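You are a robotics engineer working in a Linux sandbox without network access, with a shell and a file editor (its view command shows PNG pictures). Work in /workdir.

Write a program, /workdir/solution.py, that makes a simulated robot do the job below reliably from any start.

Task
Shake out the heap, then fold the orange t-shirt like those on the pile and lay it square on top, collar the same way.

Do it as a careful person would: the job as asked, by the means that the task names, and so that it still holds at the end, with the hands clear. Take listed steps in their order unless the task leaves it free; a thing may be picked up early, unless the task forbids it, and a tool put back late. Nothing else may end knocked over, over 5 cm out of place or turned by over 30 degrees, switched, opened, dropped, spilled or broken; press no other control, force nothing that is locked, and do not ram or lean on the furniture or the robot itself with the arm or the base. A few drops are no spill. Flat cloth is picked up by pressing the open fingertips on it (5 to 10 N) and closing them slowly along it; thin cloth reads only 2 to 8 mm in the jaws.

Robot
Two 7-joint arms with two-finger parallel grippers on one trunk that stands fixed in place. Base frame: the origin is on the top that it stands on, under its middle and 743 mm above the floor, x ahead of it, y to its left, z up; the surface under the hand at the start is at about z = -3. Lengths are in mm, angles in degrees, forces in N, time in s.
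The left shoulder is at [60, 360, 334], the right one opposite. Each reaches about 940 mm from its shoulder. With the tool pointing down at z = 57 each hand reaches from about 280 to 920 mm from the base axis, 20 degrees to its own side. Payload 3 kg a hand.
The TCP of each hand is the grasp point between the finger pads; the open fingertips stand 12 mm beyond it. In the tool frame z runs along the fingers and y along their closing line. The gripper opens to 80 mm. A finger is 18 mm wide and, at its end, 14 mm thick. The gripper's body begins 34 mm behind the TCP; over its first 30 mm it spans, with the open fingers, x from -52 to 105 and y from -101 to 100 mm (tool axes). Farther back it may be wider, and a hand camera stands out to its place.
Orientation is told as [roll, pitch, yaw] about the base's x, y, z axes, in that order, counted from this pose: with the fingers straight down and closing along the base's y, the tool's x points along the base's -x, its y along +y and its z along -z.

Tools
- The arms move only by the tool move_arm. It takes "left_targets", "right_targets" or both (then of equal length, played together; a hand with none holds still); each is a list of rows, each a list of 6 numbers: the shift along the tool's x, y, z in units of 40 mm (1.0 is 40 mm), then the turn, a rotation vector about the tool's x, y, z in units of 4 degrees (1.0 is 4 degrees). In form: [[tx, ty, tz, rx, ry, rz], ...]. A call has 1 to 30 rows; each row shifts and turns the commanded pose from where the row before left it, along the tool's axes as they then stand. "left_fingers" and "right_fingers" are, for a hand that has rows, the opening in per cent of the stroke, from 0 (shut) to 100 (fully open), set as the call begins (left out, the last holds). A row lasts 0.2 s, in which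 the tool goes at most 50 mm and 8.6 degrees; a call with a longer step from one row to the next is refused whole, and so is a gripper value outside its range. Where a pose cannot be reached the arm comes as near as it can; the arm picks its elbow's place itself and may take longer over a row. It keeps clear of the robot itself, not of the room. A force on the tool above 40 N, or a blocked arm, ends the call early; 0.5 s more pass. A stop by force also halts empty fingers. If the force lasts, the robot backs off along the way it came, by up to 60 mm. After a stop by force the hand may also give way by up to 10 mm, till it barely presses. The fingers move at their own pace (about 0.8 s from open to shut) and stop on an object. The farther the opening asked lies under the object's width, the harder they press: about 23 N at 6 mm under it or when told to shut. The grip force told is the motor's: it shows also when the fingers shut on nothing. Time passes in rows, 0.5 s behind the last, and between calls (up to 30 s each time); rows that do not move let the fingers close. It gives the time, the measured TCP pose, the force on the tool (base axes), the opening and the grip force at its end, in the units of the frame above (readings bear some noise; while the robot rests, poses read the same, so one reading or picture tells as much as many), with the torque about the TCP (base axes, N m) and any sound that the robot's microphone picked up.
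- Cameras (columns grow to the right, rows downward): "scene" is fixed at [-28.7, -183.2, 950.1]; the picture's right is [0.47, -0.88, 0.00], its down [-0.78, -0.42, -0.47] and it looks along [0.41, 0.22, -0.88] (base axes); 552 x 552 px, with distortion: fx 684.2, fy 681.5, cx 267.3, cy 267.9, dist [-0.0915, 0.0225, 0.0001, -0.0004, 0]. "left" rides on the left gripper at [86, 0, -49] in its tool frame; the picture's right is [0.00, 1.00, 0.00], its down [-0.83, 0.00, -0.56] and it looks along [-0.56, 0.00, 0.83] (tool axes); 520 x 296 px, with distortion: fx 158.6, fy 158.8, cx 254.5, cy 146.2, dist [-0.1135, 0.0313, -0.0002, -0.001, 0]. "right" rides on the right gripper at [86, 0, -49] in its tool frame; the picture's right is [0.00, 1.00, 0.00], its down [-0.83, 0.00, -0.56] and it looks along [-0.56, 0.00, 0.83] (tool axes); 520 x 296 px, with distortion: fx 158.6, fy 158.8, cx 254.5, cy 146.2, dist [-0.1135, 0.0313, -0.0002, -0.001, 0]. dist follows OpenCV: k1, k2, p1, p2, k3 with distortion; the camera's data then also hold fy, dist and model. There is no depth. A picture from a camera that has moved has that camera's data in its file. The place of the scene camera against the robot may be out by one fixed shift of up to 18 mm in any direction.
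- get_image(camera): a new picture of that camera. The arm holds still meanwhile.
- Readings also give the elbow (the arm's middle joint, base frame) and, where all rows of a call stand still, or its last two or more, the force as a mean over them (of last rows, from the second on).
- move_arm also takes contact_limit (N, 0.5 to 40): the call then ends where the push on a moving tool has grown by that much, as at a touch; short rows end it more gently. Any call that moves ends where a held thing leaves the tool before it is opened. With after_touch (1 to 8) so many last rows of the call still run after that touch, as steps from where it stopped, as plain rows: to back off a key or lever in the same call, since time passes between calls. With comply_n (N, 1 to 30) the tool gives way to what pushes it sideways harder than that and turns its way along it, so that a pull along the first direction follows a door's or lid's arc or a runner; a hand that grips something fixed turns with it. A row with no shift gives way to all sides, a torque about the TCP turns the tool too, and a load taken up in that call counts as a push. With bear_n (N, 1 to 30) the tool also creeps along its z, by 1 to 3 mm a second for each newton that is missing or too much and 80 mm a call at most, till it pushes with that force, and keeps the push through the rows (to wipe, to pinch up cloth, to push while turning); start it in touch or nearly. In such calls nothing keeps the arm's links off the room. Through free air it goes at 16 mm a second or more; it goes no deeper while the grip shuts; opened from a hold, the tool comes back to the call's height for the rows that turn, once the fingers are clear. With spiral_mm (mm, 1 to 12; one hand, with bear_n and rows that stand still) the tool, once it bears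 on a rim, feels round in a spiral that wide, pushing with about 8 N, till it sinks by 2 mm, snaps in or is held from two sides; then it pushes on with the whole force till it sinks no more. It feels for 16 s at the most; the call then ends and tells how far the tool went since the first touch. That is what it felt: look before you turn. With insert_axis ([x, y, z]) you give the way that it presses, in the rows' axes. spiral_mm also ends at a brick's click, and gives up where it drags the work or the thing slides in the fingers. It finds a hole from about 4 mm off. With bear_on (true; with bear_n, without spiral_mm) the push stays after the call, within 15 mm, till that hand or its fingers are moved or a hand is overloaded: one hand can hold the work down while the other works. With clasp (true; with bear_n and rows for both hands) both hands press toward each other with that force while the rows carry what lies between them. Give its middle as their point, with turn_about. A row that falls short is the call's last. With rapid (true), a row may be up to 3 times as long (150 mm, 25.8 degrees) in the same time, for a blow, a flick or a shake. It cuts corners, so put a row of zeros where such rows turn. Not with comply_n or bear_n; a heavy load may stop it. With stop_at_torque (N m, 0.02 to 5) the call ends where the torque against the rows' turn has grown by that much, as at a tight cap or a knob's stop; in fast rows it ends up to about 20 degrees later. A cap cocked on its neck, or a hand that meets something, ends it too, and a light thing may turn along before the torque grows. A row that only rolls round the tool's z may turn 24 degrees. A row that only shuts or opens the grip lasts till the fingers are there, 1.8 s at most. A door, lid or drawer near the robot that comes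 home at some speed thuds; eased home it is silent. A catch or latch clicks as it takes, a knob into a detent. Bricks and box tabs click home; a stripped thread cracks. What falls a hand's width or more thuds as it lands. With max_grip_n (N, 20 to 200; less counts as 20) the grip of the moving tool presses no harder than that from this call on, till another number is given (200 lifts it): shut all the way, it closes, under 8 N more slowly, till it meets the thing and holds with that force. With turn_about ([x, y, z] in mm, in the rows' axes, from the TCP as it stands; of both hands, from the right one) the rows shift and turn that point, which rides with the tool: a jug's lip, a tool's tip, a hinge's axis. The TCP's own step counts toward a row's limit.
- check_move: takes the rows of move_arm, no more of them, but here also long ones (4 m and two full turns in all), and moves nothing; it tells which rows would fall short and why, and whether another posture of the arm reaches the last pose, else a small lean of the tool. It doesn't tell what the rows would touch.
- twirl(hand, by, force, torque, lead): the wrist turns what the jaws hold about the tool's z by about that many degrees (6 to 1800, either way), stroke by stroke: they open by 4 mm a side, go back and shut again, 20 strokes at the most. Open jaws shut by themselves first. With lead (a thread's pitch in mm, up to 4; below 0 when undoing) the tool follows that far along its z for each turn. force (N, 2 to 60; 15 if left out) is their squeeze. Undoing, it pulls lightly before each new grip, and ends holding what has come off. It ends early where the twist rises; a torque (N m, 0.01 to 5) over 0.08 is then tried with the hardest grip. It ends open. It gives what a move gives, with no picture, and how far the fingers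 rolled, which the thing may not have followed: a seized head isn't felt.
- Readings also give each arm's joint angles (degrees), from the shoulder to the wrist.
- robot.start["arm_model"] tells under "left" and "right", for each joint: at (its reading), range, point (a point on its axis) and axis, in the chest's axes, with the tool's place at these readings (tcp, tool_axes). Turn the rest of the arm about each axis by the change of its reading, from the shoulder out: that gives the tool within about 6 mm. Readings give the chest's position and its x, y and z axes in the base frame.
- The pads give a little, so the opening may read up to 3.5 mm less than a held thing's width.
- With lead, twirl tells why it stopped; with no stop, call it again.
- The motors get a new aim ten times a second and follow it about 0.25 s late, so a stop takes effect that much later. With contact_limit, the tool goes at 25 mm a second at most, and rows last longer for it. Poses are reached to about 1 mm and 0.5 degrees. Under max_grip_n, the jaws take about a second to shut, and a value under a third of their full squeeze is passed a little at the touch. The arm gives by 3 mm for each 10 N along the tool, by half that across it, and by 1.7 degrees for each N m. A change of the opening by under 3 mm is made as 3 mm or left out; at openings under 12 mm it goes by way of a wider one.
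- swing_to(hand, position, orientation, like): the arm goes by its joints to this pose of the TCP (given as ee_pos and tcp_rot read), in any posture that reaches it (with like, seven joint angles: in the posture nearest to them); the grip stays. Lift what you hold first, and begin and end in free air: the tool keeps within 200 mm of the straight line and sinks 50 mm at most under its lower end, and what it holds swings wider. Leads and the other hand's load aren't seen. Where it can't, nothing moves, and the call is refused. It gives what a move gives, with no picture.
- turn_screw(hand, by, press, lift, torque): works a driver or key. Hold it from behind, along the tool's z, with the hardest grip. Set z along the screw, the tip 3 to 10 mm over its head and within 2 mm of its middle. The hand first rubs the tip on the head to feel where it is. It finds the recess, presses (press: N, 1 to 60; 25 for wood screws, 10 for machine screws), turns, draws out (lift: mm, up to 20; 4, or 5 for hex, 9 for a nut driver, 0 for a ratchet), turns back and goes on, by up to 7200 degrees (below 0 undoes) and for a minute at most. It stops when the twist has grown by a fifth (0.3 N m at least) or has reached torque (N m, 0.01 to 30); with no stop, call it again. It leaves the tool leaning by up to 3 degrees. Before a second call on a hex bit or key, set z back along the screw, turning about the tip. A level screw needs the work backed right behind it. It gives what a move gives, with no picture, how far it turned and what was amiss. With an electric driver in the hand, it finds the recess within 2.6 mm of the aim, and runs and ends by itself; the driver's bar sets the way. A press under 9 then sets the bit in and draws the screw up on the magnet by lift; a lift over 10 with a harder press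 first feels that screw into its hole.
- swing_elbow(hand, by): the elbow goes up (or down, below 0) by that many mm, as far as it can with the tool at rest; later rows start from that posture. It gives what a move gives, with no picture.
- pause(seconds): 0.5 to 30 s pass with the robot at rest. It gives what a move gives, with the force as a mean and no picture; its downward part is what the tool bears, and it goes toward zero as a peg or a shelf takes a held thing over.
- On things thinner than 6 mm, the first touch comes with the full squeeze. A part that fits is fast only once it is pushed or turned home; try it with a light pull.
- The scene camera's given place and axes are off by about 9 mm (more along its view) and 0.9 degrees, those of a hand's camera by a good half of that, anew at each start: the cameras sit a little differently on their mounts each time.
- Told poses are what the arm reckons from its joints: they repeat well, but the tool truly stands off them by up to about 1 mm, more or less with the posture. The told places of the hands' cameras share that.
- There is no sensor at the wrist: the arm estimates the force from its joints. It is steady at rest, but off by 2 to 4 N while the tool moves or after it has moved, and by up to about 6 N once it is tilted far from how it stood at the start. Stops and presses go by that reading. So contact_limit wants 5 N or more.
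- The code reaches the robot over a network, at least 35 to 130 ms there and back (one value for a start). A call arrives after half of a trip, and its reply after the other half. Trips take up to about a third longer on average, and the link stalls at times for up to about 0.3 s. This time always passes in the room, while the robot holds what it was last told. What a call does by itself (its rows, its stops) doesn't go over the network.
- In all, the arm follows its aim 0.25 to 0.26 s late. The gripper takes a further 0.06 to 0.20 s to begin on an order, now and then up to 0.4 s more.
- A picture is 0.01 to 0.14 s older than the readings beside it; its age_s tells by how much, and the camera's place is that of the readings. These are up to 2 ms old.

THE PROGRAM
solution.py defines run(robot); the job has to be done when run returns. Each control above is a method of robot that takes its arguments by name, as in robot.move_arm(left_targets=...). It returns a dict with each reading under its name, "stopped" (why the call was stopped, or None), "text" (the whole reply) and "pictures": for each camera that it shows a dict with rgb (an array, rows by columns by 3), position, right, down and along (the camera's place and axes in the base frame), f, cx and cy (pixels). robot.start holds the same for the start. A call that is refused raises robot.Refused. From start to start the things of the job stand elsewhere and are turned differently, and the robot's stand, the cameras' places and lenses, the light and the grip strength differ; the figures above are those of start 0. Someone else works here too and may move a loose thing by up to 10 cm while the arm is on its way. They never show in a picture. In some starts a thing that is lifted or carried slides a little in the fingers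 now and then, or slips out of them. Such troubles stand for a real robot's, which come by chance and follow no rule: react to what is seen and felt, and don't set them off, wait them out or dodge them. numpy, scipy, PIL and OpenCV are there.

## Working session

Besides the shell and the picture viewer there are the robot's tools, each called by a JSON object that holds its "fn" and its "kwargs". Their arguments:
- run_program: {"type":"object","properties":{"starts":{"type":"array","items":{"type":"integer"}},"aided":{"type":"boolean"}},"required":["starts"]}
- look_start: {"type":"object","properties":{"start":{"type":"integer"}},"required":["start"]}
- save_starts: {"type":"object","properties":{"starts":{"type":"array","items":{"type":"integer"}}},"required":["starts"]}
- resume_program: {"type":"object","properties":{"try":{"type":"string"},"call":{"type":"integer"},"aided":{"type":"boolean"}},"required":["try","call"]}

Start 0 reads:
t: 0.0
left_ee_pos: [557.2, -55.5, 353.9]
left_tcp_rot: [0.0, 0.0, 0.0]
left_contact_force: [0.0, 0.0, 0.0]
left_ft_torque: [0.01, -0.01, 0.0]
left_gripper_width: 80.1
left_grip_force: 0.1
left_joint angles: [36.6, 16.8, 3.7, 92.9, -1.2, 70.3, 40.6]
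left_elbow: [193.0, 253.9, 613.1]
right_ee_pos: [365.3, -505.8, 307.9]
right_tcp_rot: [0.0, 0.0, 0.1]
right_contact_force: [0.0, 0.0, 0.0]
right_ft_torque: [0.0, 0.0, 0.0]
right_gripper_width: 80.1
right_grip_force: 0.0
right_joint angles: [-26.5, -36.8, 0.9, 156.9, 0.7, 59.9, -26.2]
right_elbow: [-49.1, -303.8, 636.9]
chest position: [0.1, -0.0, 334.1]
chest axes: [[1.0, 0.0, 0.0], [0.0, 1.0, 0.0], [0.0, 0.0, 1.0]]
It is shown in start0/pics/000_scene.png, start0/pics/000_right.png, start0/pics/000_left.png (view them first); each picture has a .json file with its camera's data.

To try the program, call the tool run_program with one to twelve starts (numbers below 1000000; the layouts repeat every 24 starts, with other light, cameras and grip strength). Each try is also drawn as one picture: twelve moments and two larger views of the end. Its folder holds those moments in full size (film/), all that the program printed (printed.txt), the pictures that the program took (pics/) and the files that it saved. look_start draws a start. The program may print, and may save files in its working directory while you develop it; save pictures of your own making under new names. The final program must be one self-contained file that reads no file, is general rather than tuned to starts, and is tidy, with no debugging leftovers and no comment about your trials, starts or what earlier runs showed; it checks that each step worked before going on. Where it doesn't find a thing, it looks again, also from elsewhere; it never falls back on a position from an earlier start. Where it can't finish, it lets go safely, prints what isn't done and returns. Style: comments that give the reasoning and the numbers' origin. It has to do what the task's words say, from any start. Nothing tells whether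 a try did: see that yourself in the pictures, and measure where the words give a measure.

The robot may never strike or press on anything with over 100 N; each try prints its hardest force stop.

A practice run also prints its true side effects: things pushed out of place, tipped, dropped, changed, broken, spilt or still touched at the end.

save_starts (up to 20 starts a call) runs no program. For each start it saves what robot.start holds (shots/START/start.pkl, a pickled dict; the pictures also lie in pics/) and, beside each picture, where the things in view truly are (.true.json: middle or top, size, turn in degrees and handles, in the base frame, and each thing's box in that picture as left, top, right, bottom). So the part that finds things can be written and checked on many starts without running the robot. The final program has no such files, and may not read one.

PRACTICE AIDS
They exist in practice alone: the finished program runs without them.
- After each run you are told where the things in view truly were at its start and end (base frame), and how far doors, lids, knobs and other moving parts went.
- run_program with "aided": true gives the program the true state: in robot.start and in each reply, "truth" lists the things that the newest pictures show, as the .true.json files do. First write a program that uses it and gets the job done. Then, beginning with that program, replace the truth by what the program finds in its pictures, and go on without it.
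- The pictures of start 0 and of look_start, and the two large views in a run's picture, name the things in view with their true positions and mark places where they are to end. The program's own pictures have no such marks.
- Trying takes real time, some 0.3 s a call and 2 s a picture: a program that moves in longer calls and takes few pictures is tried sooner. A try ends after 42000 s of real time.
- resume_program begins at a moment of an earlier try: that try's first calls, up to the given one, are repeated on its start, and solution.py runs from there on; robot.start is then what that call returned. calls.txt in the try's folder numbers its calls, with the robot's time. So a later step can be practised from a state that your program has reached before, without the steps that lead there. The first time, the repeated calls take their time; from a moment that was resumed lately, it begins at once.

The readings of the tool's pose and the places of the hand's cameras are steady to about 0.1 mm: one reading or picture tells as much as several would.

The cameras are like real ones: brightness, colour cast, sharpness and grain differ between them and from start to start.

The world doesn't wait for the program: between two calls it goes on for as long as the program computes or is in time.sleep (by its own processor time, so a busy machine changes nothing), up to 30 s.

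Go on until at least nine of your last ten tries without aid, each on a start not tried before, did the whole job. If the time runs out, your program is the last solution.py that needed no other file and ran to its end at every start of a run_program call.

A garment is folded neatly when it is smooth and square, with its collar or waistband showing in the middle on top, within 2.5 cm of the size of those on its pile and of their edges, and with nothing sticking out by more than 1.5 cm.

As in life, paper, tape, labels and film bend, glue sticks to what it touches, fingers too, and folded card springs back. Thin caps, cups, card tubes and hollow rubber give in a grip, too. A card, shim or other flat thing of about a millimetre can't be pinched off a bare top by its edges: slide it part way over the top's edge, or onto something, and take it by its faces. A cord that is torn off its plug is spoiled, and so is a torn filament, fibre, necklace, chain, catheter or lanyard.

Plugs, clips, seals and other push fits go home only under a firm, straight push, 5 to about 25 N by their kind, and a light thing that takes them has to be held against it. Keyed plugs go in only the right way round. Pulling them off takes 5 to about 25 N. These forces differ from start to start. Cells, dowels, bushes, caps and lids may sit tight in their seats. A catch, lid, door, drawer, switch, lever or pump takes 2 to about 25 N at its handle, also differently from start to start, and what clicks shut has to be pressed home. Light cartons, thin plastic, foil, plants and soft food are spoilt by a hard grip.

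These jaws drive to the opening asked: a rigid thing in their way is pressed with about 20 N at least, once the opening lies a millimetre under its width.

```bash
cd /workdir; ls -laR . | head -50; cat start0/pics/*.json; nproc; free -g; python3 -c "import cv2, scipy, numpy; print(cv2.__version__, scipy.__version__, numpy.__version__)"; python3 --version; pip list 2>/dev/null
```

```text
.:
total 16
drwxr-xr-x  4 agent agent 4096 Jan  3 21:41 .
drwxr-xr-x 22 root  root  4096 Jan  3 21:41 ..
drwxr-xr-x  2 agent agent 4096 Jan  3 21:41 pics
drwxr-xr-x  3 agent agent 4096 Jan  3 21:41 start0

./pics:
total 8
drwxr-xr-x 2 agent agent 4096 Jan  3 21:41 .
drwxr-xr-x 4 agent agent 4096 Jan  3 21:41 ..

./start0:
total 12
drwxr-xr-x 3 agent agent 4096 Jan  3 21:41 .
drwxr-xr-x 4 agent agent 4096 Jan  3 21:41 ..
drwxr-xr-x 2 agent agent 4096 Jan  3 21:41 pics

./start0/pics:
total 892
drwxr-xr-x 2 agent agent   4096 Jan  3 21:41 .
drwxr-xr-x 3 agent agent   4096 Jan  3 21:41 ..
-rw-r--r-- 1 agent agent    272 Jan  1  1970 000_left.json
-rw-r--r-- 1 agent agent 248954 Jan  1  1970 000_left.png
-rw-r--r-- 1 agent agent    272 Jan  1  1970 000_right.json
-rw-r--r-- 1 agent agent 204155 Jan  1  1970 000_right.png
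-rw-r--r-- 1 agent agent    273 Jan  1  1970 000_scene.json
-rw-r--r-- 1 agent agent 435285 Jan  1  1970 000_scene.png
{"position": [470.6, -55.8, 403.9], "right": [-0.0014, 1.0, -0.0004], "down": [0.8269, 0.0014, 0.5625], "along": [0.5625, 0.0004, -0.8269], "f": 158.6, "cx": 254.5, "cy": 146.2, "fy": 158.8, "dist": [-0.1135, 0.0313, -0.0002, -0.001, 0], "model": "radial", "age_s": 0.022}{"position": [278.8, -506.4, 356.7], "right": [-0.0026, 1.0, 0.0004], "down": [0.8273, 0.0019, 0.5618], "along": [0.5618, 0.0018, -0.8273], "f": 158.6, "cx": 254.5, "cy": 146.2, "fy": 158.8, "dist": [-0.1135, 0.0313, -0.0002, -0.001, 0], "model": "radial", "age_s": 0.043}{"position": [-28.7, -183.2, 950.1], "right": [0.474, -0.8805, 0.0], "down": [-0.7791, -0.4194, -0.466], "along": [0.4103, 0.2209, -0.8848], "f": 684.2, "cx": 267.3, "cy": 267.9, "fy": 681.5, "dist": [-0.0915, 0.0225, 0.0001, -0.0004, 0], "model": "radial", "age_s": 0.042}2
               total        used        free      shared  buff/cache   available
Mem:               3           0           3           0           0           3
Swap:              0           0           0
4.12.0 1.16.1 2.3.5
Python 3.13.15
```

View /workdir/start0/pics/000_scene.png

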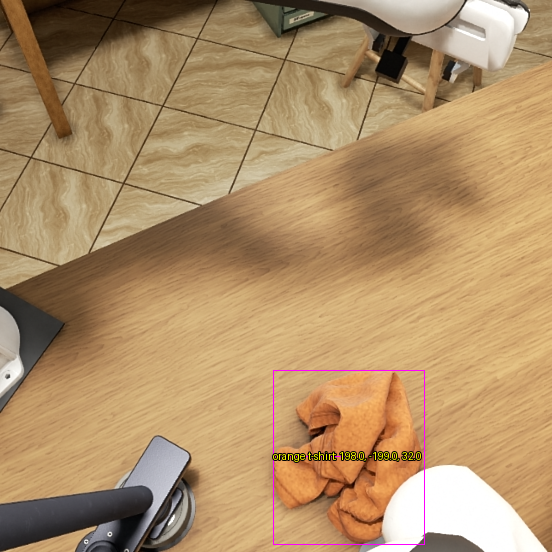

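View /workdir/start0/pics/000_right.png

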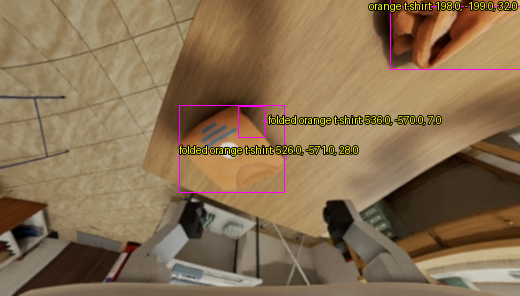

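View /workdir/start0/pics/000_left.png

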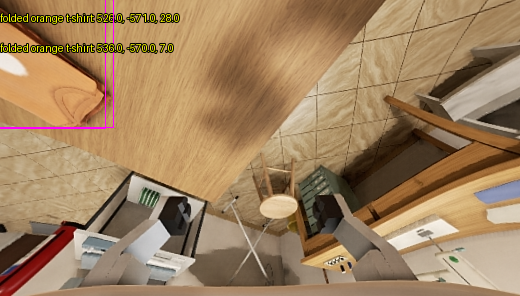

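{"fn": "save_starts", "kwargs": {"starts": [0,1,2,3,4,5,6,7,8,9,10,11,12,13,14,15,16,17,18,19]}}

```text
shots/0: start.pkl, pics/000_scene.true.json, pics/000_right.true.json, pics/000_left.true.json
shots/1: start.pkl, pics/000_scene.true.json, pics/000_right.true.json, pics/000_left.true.json
shots/2: start.pkl, pics/000_scene.true.json, pics/000_right.true.json, pics/000_left.true.json
shots/3: start.pkl, pics/000_scene.true.json, pics/000_right.true.json, pics/000_left.true.json
shots/4: start.pkl, pics/000_scene.true.json, pics/000_right.true.json, pics/000_left.true.json
shots/5: start.pkl, pics/000_scene.true.json, pics/000_right.true.json, pics/000_left.true.json
shots/6: start.pkl, pics/000_scene.true.json, pics/000_right.true.json, pics/000_left.true.json
shots/7: start.pkl, pics/000_scene.true.json, pics/000_right.true.json, pics/000_left.true.json
shots/8: start.pkl, pics/000_scene.true.json, pics/000_right.true.json, pics/000_left.true.json
shots/9: start.pkl, pics/000_scene.true.json, pics/000_right.true.json, pics/000_left.true.json
shots/10: start.pkl, pics/000_scene.true.json, pics/000_right.true.json, pics/000_left.true.json
shots/11: start.pkl, pics/000_scene.true.json, pics/000_right.true.json, pics/000_left.true.json
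shots/12: start.pkl, pics/000_scene.true.json, pics/000_right.true.json, pics/000_left.true.json
shots/13: start.pkl, pics/000_scene.true.json, pics/000_right.true.json, pics/000_left.true.json
shots/14: start.pkl, pics/000_scene.true.json, pics/000_right.true.json, pics/000_left.true.json
shots/15: start.pkl, pics/000_scene.true.json, pics/000_right.true.json, pics/000_left.true.json
shots/16: start.pkl, pics/000_scene.true.json, pics/000_right.true.json, pics/000_left.true.json
shots/17: start.pkl, pics/000_scene.true.json, pics/000_right.true.json, pics/000_left.true.json
shots/18: start.pkl, pics/000_scene.true.json, pics/000_right.true.json, pics/000_left.true.json
shots/19: start.pkl, pics/000_scene.true.json, pics/000_right.true.json, pics/000_left.true.json
```

{"fn": "look_start", "kwargs": {"start": 1}}

```text
t: 0.0
left_ee_pos: [502.0, 200.1, 353.9]
left_tcp_rot: [0.0, 0.0, 0.0]
left_contact_force: [-0.2, -0.2, 0.1]
left_ft_torque: [0.02, -0.02, 0.0]
left_gripper_width: 80.0
left_grip_force: 0.0
left_joint angles: [11.4, -14.4, 8.0, 131.1, 2.2, 63.3, 18.1]
left_elbow: [57.9, 349.0, 660.1]
right_ee_pos: [566.5, -297.1, 342.1]
right_tcp_rot: [0.0, -0.1, 0.0]
right_contact_force: [0.3, -0.1, 0.1]
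right_ft_torque: [0.0, 0.03, 0.0]
right_gripper_width: 80.0
right_grip_force: 0.0
right_joint angles: [4.4, -6.8, 2.6, 125.0, 0.4, 61.7, 6.8]
right_elbow: [104.1, -353.1, 657.9]
chest position: [-0.0, -0.1, 334.0]
chest axes: [[1.0, 0.0, 0.0], [0.0, 1.0, 0.0], [0.0, 0.0, 1.0]]
pictures: runs/002_start1/pics/000_scene.png, runs/002_start1/pics/000_right.png, runs/002_start1/pics/000_left.png
```

{"fn": "save_starts", "kwargs": {"starts": [20,21,22,23]}}

```text
shots/20: start.pkl, pics/000_scene.true.json, pics/000_right.true.json, pics/000_left.true.json
shots/21: start.pkl, pics/000_scene.true.json, pics/000_right.true.json, pics/000_left.true.json
shots/22: start.pkl, pics/000_scene.true.json, pics/000_right.true.json, pics/000_left.true.json
shots/23: start.pkl, pics/000_scene.true.json, pics/000_right.true.json, pics/000_left.true.json
```

```bash
cd /workdir; ls shots/0 shots/0/pics; cat shots/0/pics/*.true.json; python3 -c "
import pickle
d=pickle.load(open('shots/0/start.pkl','rb'))
for k,v in d.items():
    if k=='pictures':
        for c,p in v.items(): print(c,{a:(b if a!='rgb' else b.shape) for a,b in p.items()})
    else: print(k,repr(v))
"
```

```text
shots/0:
pics
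start.pkl

shots/0/pics:
000_left.json
000_left.png
000_left.true.json
000_right.json
000_right.png
000_right.true.json
000_scene.json
000_scene.png
000_scene.true.json
{"time_s": 0.0, "things": [{"name": "orange t-shirt", "centre": [198.0, -199.0, 32.0], "corners": [[100.0, -129.0, 1.0], [99.0, -266.0, -1.0], [294.0, -217.0, 61.0], [258.0, -125.0, 30.0]], "top_z": 101.0, "own_corners": [[259.0, -222.0, -2.0], [189.0, -223.0, -2.0], [131.0, -122.0, 1.0], [205.0, -155.0, -2.0]], "lies_open": 0.17, "neck": [208.0, -169.0, 65.0]}, {"name": "folded orange t-shirt", "centre": [526.0, -571.0, 28.0], "size": [215.0, 244.0, 21.0], "yaw": -57.0, "tilt": 0, "foot_top_z": [18.0, 38.0], "box": [-227, -94, 105, 128]}, {"name": "folded orange t-shirt", "centre": [536.0, -570.0, 7.0], "size": [215.0, 244.0, 21.0], "yaw": -59.0, "tilt": 0, "foot_top_z": [-5.0, 19.0], "box": [-66, -30, 113, 127]}]}{"time_s": 0.0, "things": [{"name": "orange t-shirt", "centre": [198.0, -199.0, 32.0], "corners": [[100.0, -129.0, 1.0], [99.0, -266.0, -1.0], [294.0, -217.0, 61.0], [258.0, -125.0, 30.0]], "top_z": 101.0, "own_corners": [[259.0, -222.0, -2.0], [189.0, -223.0, -2.0], [131.0, -122.0, 1.0], [205.0, -155.0, -2.0]], "lies_open": 0.17, "neck": [208.0, -169.0, 65.0], "box": [390, -125, 680, 69]}, {"name": "folded orange t-shirt", "centre": [526.0, -571.0, 28.0], "size": [215.0, 244.0, 21.0], "yaw": -57.0, "tilt": 0, "foot_top_z": [18.0, 38.0], "box": [179, 105, 284, 192]}, {"name": "folded orange t-shirt", "centre": [536.0, -570.0, 7.0], "size": [215.0, 244.0, 21.0], "yaw": -59.0, "tilt": 0, "foot_top_z": [-5.0, 19.0], "box": [238, 106, 264, 137]}]}{"time_s": 0.0, "things": [{"name": "orange t-shirt", "centre": [198.0, -199.0, 32.0], "corners": [[100.0, -129.0, 1.0], [99.0, -266.0, -1.0], [294.0, -217.0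, 61.0], [258.0, -125.0, 30.0]], "top_z": 101.0, "own_corners": [[259.0, -222.0, -2.0], [189.0, -223.0, -2.0], [131.0, -122.0, 1.0], [205.0, -155.0, -2.0]], "lies_open": 0.17, "neck": [208.0, -169.0, 65.0], "box": [273, 370, 424, 544]}, {"name": "folded orange t-shirt", "centre": [526.0, -571.0, 28.0], "size": [215.0, 244.0, 21.0], "yaw": -57.0, "tilt": 0, "foot_top_z": [18.0, 38.0]}, {"name": "folded orange t-shirt", "centre": [536.0, -570.0, 7.0], "size": [215.0, 244.0, 21.0], "yaw": -59.0, "tilt": 0, "foot_top_z": [-5.0, 19.0]}]}stopped None
text 't: 0.0\nleft_ee_pos: [557.2, -55.5, 353.9]\nleft_tcp_rot: [0.0, 0.0, 0.0]\nleft_contact_force: [0.0, 0.0, 0.0]\nleft_ft_torque: [0.01, -0.01, 0.0]\nleft_gripper_width: 80.1\nleft_grip_force: 0.1\nleft_joint angles: [36.6, 16.8, 3.7, 92.9, -1.2, 70.3, 40.6]\nleft_elbow: [193.0, 253.9, 613.1]\nright_ee_pos: [365.3, -505.8, 307.9]\nright_tcp_rot: [0.0, 0.0, 0.1]\nright_contact_force: [0.0, 0.0, 0.0]\nright_ft_torque: [0.0, 0.0, 0.0]\nright_gripper_width: 80.1\nright_grip_force: 0.0\nright_joint angles: [-26.5, -36.8, 0.9, 156.9, 0.7, 59.9, -26.2]\nright_elbow: [-49.1, -303.8, 636.9]\nchest position: [0.1, -0.0, 334.1]\nchest axes: [[1.0, 0.0, 0.0], [0.0, 1.0, 0.0], [0.0, 0.0, 1.0]]'
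t 0.0
left_ee_pos [557.2, -55.5, 353.9]
left_tcp_rot [0.0, 0.0, 0.0]
left_contact_force [0.0, 0.0, 0.0]
left_ft_torque [0.01, -0.01, 0.0]
left_gripper_width 80.1
left_grip_force 0.1
left_joint angles [36.6, 16.8, 3.7, 92.9, -1.2, 70.3, 40.6]
left_elbow [193.0, 253.9, 613.1]
right_ee_pos [365.3, -505.8, 307.9]
right_tcp_rot [0.0, 0.0, 0.1]
right_contact_force [0.0, 0.0, 0.0]
right_ft_torque [0.0, 0.0, 0.0]
right_gripper_width 80.1
right_grip_force 0.0
right_joint angles [-26.5, -36.8, 0.9, 156.9, 0.7, 59.9, -26.2]
right_elbow [-49.1, -303.8, 636.9]
chest position [0.1, -0.0, 334.1]
chest axes [[1.0, 0.0, 0.0], [0.0, 1.0, 0.0], [0.0, 0.0, 1.0]]
scene {'position': array([ -28.7, -183.2,  950.1]), 'right': array([ 0.474 , -0.8805,  0.    ]), 'down': array([-0.7791, -0.4194, -0.466 ]), 'along': array([ 0.4103,  0.2209, -0.8848]), 'f': 684.2, 'cx': 267.3, 'cy': 267.9, 'fy': 681.5, 'dist': array([-0.0915,  0.0225,  0.0001, -0.0004,  0.    ]), 'model': 'radial', 'age_s': 0.042, 'rgb': (552, 552, 3)}
right {'position': array([ 278.8, -506.4,  356.7]), 'right': array([-2.6e-03,  1.0e+00,  4.0e-04]), 'down': array([0.8273, 0.0019, 0.5618]), 'along': array([ 0.5618,  0.0018, -0.8273]), 'f': 158.6, 'cx': 254.5, 'cy': 146.2, 'fy': 158.8, 'dist': array([-0.1135,  0.0313, -0.0002, -0.001 ,  0.    ]), 'model': 'radial', 'age_s': 0.043, 'rgb': (296, 520, 3)}
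left {'position': array([470.6, -55.8, 403.9]), 'right': array([-1.4e-03,  1.0e+00, -4.0e-04]), 'down': array([0.8269, 0.0014, 0.5625]), 'along': array([ 5.625e-01,  4.000e-04, -8.269e-01]), 'f': 158.6, 'cx': 254.5, 'cy': 146.2, 'fy': 158.8, 'dist': array([-0.1135,  0.0313, -0.0002, -0.001 ,  0.    ]), 'model': 'radial', 'age_s': 0.022, 'rgb': (296, 520, 3)}
arm_model {'left': {'at': [36.64, 16.84, 3.74, 92.89, -1.15, 70.29, 40.61], 'range': [[-164.0, 164.0], [-99.0, 99.0], [-164.0, 164.0], [6.0, 174.0], [-164.0, 164.0], [-33.0, 179.0], [-209.0, 119.0]], 'point': [[60.0, 360.0, 0.0], [60.0, 360.0, 0.0], [133.5, 305.3, 302.5], [193.5, 254.0, 278.6], [490.1, 1.8, 226.9], [490.1, 1.8, 226.9], [556.9, -55.5, 119.9]], 'axis': [[0.0, 0.0, -1.0], [0.5968, 0.8024, 0.0], [-0.2325, 0.173, -0.9571], [0.6457, 0.7634, -0.0189], [-0.7147, 0.6129, 0.337], [0.651, 0.7591, 0.0], [-0.0003, 0.0002, 1.0]], 'slides': [False, False, False, False, False, False, False], 'tcp': [557.0, -55.5, 19.9], 'tool_axes': [[-1.0, 0.0001, -0.0003], [0.0001, 1.0, -0.0002], [0.0003, -0.0002, -1.0]]}, 'right': {'at': [-26.55, -36.75, 0.94, 156.93, 0.67, 59.86, -26.2], 'range': [[-164.0, 164.0], [-99.0, 99.0], [-164.0, 164.0], [6.0, 174.0], [-164.0, 164.0], [-33.0, 179.0], [-209.0, 119.0]], 'point': [[60.0, -360.0, 0.0], [60.0, -360.0, 0.0], [-109.1, -275.5, 253.2], [-49.4, -303.8, 302.6], [286.3, -467.4, 180.9], [286.3, -467.4, 180.9], [365.3, -506.1, 73.8]], 'axis': [[0.0, 0.0, 1.0], [0.4469, 0.8946, 0.0], [-0.5353, 0.2674, 0.8013], [0.4351, 0.9003, -0.0098], [0.7762, -0.3806, -0.5027], [0.4403, 0.8978, 0.0002], [-0.0005, 0.0005, -1.0]], 'slides': [False, False, False, False, False, False, False], 'tcp': [365.2, -506.0, -26.2], 'tool_axes': [[-1.0, -0.0012, 0.0005], [-0.0012, 1.0, 0.0005], [-0.0005, 0.0005,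 -1.0]]}}
```

```bash
cd /workdir; mkdir -p dev view; cat > dev/sheet.py <<'E'
import pickle, json, numpy as np, cv2
for g in range(4):
    rows=[]
    for s in range(g*6,g*6+6):
        d=pickle.load(open(f'shots/{s}/start.pkl','rb'))
        p=d['pictures']
        a=p['scene']['rgb']; a=cv2.resize(a,(592,592))
        b=np.vstack([p['left']['rgb'],p['right']['rgb']])
        im=np.hstack([a,b]).copy()
        cv2.putText(im,str(s),(10,40),0,1.4,(255,0,0),3)
        rows.append(im)
    im=np.vstack([np.hstack(rows[i:i+2]) for i in (0,2,4)])
    cv2.imwrite(f'view/sheet{g}.jpg',cv2.resize(im,None,fx=0.85,fy=0.85,interpolation=cv2.INTER_AREA)[...,::-1])
for s in range(24):
    d=pickle.load(open(f'shots/{s}/start.pkl','rb'))
    th={}
    for c in ('scene','left','right'):
        for t in json.load(open(f'shots/{s}/pics/000_{c}.true.json'))['things']:
            th[(t['name'],tuple(t['centre']))]=t
    p=d['pictures']['scene']
    print(s,'cam',p['position'],p['along'],p['f'],p['rgb'].shape,d['pictures']['left']['f'],'L',d['left_ee_pos'],'R',d['right_ee_pos'],d['chest position'],d['arm_model']['left']['point'][0])
    for t in th.values(): print('    ',t['name'],t['centre'],t.get('size'),t.get('yaw'),t.get('foot_top_z'),t.get('top_z'),t.get('lies_open'))
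E
python3 dev/sheet.py
```

```text
0 cam [ -28.7 -183.2  950.1] [ 0.4103  0.2209 -0.8848] 684.2 (552, 552, 3) 158.6 L [557.2, -55.5, 353.9] R [365.3, -505.8, 307.9] [0.1, -0.0, 334.1] [60.0, 360.0, 0.0]
     orange t-shirt [198.0, -199.0, 32.0] None None None 101.0 0.17
     folded orange t-shirt [526.0, -571.0, 28.0] [215.0, 244.0, 21.0] -57.0 [18.0, 38.0] None None
     folded orange t-shirt [536.0, -570.0, 7.0] [215.0, 244.0, 21.0] -59.0 [-5.0, 19.0] None None
1 cam [ 569.    28.8 1034.5] [-0.4926 -0.0371 -0.8695] 684.2 (552, 552, 3) 158.6 L [502.0, 200.1, 353.9] R [566.5, -297.1, 342.1] [-0.0, -0.1, 334.0] [60.0, 360.0, 0.0]
     orange t-shirt [239.0, -25.0, 31.0] None None None 100.0 0.17
     folded orange t-shirt [597.0, 203.0, 27.0] [215.0, 244.0, 21.0] 65.0 [17.0, 37.0] None None
     folded orange t-shirt [585.0, 210.0, 6.0] [215.0, 244.0, 21.0] 63.0 [-6.0, 18.0] None None
2 cam [ 115.5 -274.1  931.4] [ 0.2791  0.3695 -0.8863] 684.2 (552, 552, 3) 158.6 L [482.7, 43.7, 367.5] R [464.6, -470.5, 352.8] [0.0, 0.0, 333.9] [60.0, 360.0, 0.0]
     orange t-shirt [412.0, -149.0, 29.0] None None None 98.0 0.17
3 cam [105.3 191.4 971.2] [ 0.2473 -0.3101 -0.918 ] 635.7 (552, 552, 3) 158.6 L [435.0, 377.0, 340.1] R [679.7, -106.7, 299.8] [0.0, -0.1, 334.0] [60.0, 360.0, 0.0]
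     orange t-shirt [258.0, 10.0, 27.0] None None None 96.0 0.17
     folded orange t-shirt [677.0, 173.0, 23.0] [215.0, 244.0, 21.0] 50.0 [13.0, 34.0] None None
     folded orange t-shirt [667.0, 183.0, 2.0] [215.0, 244.0, 21.0] 48.0 [-9.0, 14.0] None None
4 cam [ 468.6  -49.5 1065.9] [-0.4161  0.0714 -0.9065] 684.2 (552, 552, 3) 158.6 L [591.9, 302.4, 270.6] R [511.7, -181.9, 327.6] [0.0, -0.0, 333.9] [60.0, 360.0, 0.0]
     orange t-shirt [207.0, -22.0, 33.0] None None None 102.0 0.17
     folded orange t-shirt [592.0, 191.0, 29.0] [215.0, 244.0, 21.0] 18.0 [19.0, 40.0] None None
     folded orange t-shirt [595.0, 201.0, 9.0] [215.0, 244.0, 21.0] 15.0 [-3.0, 21.0] None None
5 cam [481.   71.8 975.4] [-0.4568 -0.0394 -0.8887] 684.2 (552, 552, 3) 158.6 L [436.5, 377.8, 322.1] R [534.5, 48.8, 369.6] [-0.0, -0.1, 333.9] [60.0, 360.0, 0.0]
     orange t-shirt [223.0, 96.0, 33.0] None None None 102.0 0.17
6 cam [ 449.2   13.4 1008.1] [-0.4027  0.0108 -0.9153] 684.2 (552, 552, 3) 158.6 L [464.2, 341.2, 314.3] R [511.8, -130.4, 364.7] [0.0, 0.0, 333.8] [60.0, 360.0, 0.0]
     orange t-shirt [199.0, -14.0, 28.0] None None None 97.0 0.17
     folded orange t-shirt [583.0, 147.0, 24.0] [215.0, 244.0, 21.0] 60.0 [14.0, 35.0] None None
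     folded orange t-shirt [573.0, 155.0, 3.0] [215.0, 244.0, 21.0] 57.0 [-9.0, 15.0] None None
7 cam [ 288.4 -199.3 1040.8] [-0.2564  0.168  -0.9519] 684.2 (552, 552, 3) 158.6 L [557.5, -50.6, 343.4] R [387.3, -522.7, 281.4] [-0.1, -0.0, 334.0] [60.0, 360.0, 0.0]
     orange t-shirt [146.0, -155.0, 35.0] None None None 104.0 0.17
     folded orange t-shirt [435.0, -476.0, 31.0] [215.0, 244.0, 21.0] -23.0 [21.0, 41.0] None None
     folded orange t-shirt [443.0, -465.0, 10.0] [215.0, 244.0, 21.0] -26.0 [-2.0, 22.0] None None
8 cam [ 196.1 -300.3  982.1] [ 0.0472  0.3802 -0.9237] 557.2 (552, 552, 3) 158.6 L [553.8, 83.9, 279.6] R [420.4, -369.6, 349.3] [0.1, 0.1, 334.1] [60.0, 360.0, 0.0]
     orange t-shirt [152.0, -62.0, 31.0] None None None 100.0 0.17
     folded orange t-shirt [389.0, 258.0, 27.0] [215.0, 244.0, 21.0] 101.0 [17.0, 37.0] None None
     folded orange t-shirt [376.0, 258.0, 6.0] [215.0, 244.0, 21.0] 98.0 [-6.0, 18.0] None None
9 cam [ 118.1 -193.2 1009. ] [ 0.1224  0.3105 -0.9427] 607.4 (552, 552, 3) 158.6 L [526.9, 114.1, 331.8] R [500.5, -368.9, 291.3] [0.1, 0.0, 334.1] [60.0, 360.0, 0.0]
     orange t-shirt [162.0, -93.0, 30.0] None None None 98.0 0.17
     folded orange t-shirt [338.0, 277.0, 26.0] [215.0, 244.0, 21.0] 116.0 [15.0, 36.0] None None
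     folded orange t-shirt [326.0, 279.0, 5.0] [215.0, 244.0, 21.0] 114.0 [-7.0, 17.0] None None
10 cam [ 141.1  -93.4 1016.9] [ 0.1254  0.3559 -0.9261] 579.4 (552, 552, 3) 158.6 L [513.2, 403.7, 358.8] R [632.7, -108.0, 314.3] [0.1, -0.1, 333.9] [60.0, 360.0, 0.0]
     orange t-shirt [205.0, 128.0, 34.0] None None None 103.0 0.17
     folded orange t-shirt [697.0, 143.0, 30.0] [215.0, 244.0, 21.0] 33.0 [20.0, 41.0] None None
     folded orange t-shirt [701.0, 156.0, 9.0] [215.0, 244.0, 21.0] 31.0 [-3.0, 21.0] None None
11 cam [263.9 207.7 972.5] [ 0.0443 -0.2956 -0.9543] 544.8 (552, 552, 3) 158.6 L [500.1, 382.2, 281.1] R [578.3, -72.6, 350.8] [0.1, -0.1, 334.0] [60.0, 360.0, 0.0]
     orange t-shirt [330.0, 77.0, 29.0] None None None 98.0 0.17
12 cam [ 115.7  298.  1002.8] [ 0.1357 -0.312  -0.9403] 583.1 (552, 552, 3) 158.6 L [442.1, 505.4, 350.1] R [527.1, 75.0, 280.2] [-0.1, -0.1, 334.0] [60.0, 360.0, 0.0]
     orange t-shirt [219.0, 35.0, 31.0] None None None 100.0 0.17
     folded orange t-shirt [582.0, 227.0, 27.0] [215.0, 244.0, 21.0] 56.0 [17.0, 37.0] None None
     folded orange t-shirt [572.0, 236.0, 6.0] [215.0, 244.0, 21.0] 54.0 [-6.0, 18.0] None None
13 cam [ 177.1   -4.7 1003.2] [-0.0199  0.0577 -0.9981] 684.2 (552, 552, 3) 158.6 L [439.4, 421.7, 355.8] R [628.9, -14.5, 285.8] [0.0, -0.1, 334.1] [60.0, 360.0, 0.0]
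     orange t-shirt [227.0, 31.0, 35.0] None None None 104.0 0.17
     folded orange t-shirt [652.0, 106.0, 31.0] [215.0, 244.0, 21.0] 56.0 [21.0, 41.0] None None
     folded orange t-shirt [644.0, 117.0, 10.0] [215.0, 244.0, 21.0] 53.0 [-2.0, 22.0] None None
14 cam [ -48.1   25.9 1028.1] [ 0.2461  0.1825 -0.9519] 438.2 (552, 552, 3) 158.6 L [458.9, 490.9, 317.7] R [578.3, 1.4, 306.9] [0.0, 0.1, 333.9] [60.0, 360.0, 0.0]
     orange t-shirt [139.0, 68.0, 31.0] None None None 100.0 0.17
15 cam [ 51.5 243.9 997.4] [ 0.2866 -0.3418 -0.895 ] 633.5 (552, 552, 3) 158.6 L [351.4, 467.4, 346.9] R [647.9, -34.4, 348.9] [0.1, 0.0, 333.9] [60.0, 360.0, 0.0]
     orange t-shirt [200.0, 131.0, 32.0] None None None 101.0 0.17
16 cam [465.6 373.6 998.5] [-0.3669 -0.3431 -0.8647] 684.2 (552, 552, 3) 158.6 L [418.5, 496.3, 369.2] R [556.0, -4.2, 273.6] [-0.0, -0.0, 333.9] [60.0, 360.0, 0.0]
     orange t-shirt [265.0, 100.0, 29.0] None None None 98.0 0.17
17 cam [ 87.2 159.9 988.3] [ 0.0452 -0.1513 -0.9875] 684.2 (552, 552, 3) 158.6 L [458.0, 491.6, 326.3] R [484.3, -19.7, 363.4] [0.1, -0.1, 333.9] [60.0, 360.0, 0.0]
     orange t-shirt [299.0, 53.0, 30.0] None None None 98.0 0.17
18 cam [ 337.9  -14.9 1000.2] [-0.2477  0.0816 -0.9654] 684.2 (552, 552, 3) 158.6 L [494.6, 382.9, 265.4] R [528.0, 11.5, 305.7] [-0.0, 0.0, 333.8] [60.0, 360.0, 0.0]
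     orange t-shirt [296.0, 52.0, 31.0] None None None 100.0 0.17
19 cam [ 414.7    8.2 1045.5] [-0.3979 -0.0174 -0.9173] 684.2 (552, 552, 3) 158.6 L [464.5, 295.0, 357.5] R [578.9, -227.5, 308.8] [0.1, 0.0, 334.0] [60.0, 360.0, 0.0]
     orange t-shirt [182.0, -45.0, 30.0] None None None 99.0 0.17
     folded orange t-shirt [400.0, 371.0, 26.0] [215.0, 244.0, 21.0] 62.0 [16.0, 37.0] None None
     folded orange t-shirt [395.0, 380.0, 6.0] [215.0, 244.0, 21.0] 60.0 [-6.0, 18.0] None None
20 cam [ 202.4 -113.1  943.5] [-0.0716  0.0132 -0.9973] 684.2 (552, 552, 3) 158.6 L [484.6, -22.7, 317.1] R [373.8, -431.8, 316.2] [0.0, 0.2, 334.0] [60.0, 360.0, 0.0]
     orange t-shirt [285.0, -222.0, 28.0] None None None 97.0 0.17
     folded orange t-shirt [372.0, 256.0, 24.0] [215.0, 244.0, 21.0] 84.0 [14.0, 35.0] None None
     folded orange t-shirt [362.0, 270.0, 3.0] [215.0, 244.0, 21.0] 81.0 [-8.0, 15.0] None None
21 cam [454.5 112.2 974.3] [-0.4276 -0.1325 -0.8942] 684.2 (552, 552, 3) 158.6 L [545.0, 220.4, 276.4] R [508.1, -250.9, 290.3] [-0.0, 0.0, 334.1] [60.0, 360.0, 0.0]
     orange t-shirt [191.0, -36.0, 30.0] None None None 99.0 0.17
     folded orange t-shirt [301.0, 408.0, 26.0] [215.0, 244.0, 21.0] 116.0 [15.0, 36.0] None None
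     folded orange t-shirt [288.0, 404.0, 5.0] [215.0, 244.0, 21.0] 113.0 [-7.0, 17.0] None None
22 cam [ 378.2 -312.2 1032.5] [-0.3336  0.3407 -0.879 ] 684.2 (552, 552, 3) 158.6 L [546.4, 390.8, 262.5] R [663.0, -91.3, 303.7] [-0.1, 0.0, 334.0] [60.0, 360.0, 0.0]
     orange t-shirt [214.0, 36.0, 31.0] None None None 100.0 0.17
23 cam [ 427.8 -147.3 1038.6] [-0.4039  0.1572 -0.9012] 684.2 (552, 552, 3) 158.6 L [498.3, 132.1, 362.0] R [553.0, -280.9, 358.0] [-0.0, 0.1, 333.9] [60.0, 360.0, 0.0]
     orange t-shirt [167.0, 23.0, 33.0] None None None 102.0 0.17
     folded orange t-shirt [332.0, -363.0, 29.0] [215.0, 244.0, 21.0] -52.0 [19.0, 40.0] None None
     folded orange t-shirt [349.0, -368.0, 8.0] [215.0, 244.0, 21.0] -55.0 [-4.0, 20.0] None None
```

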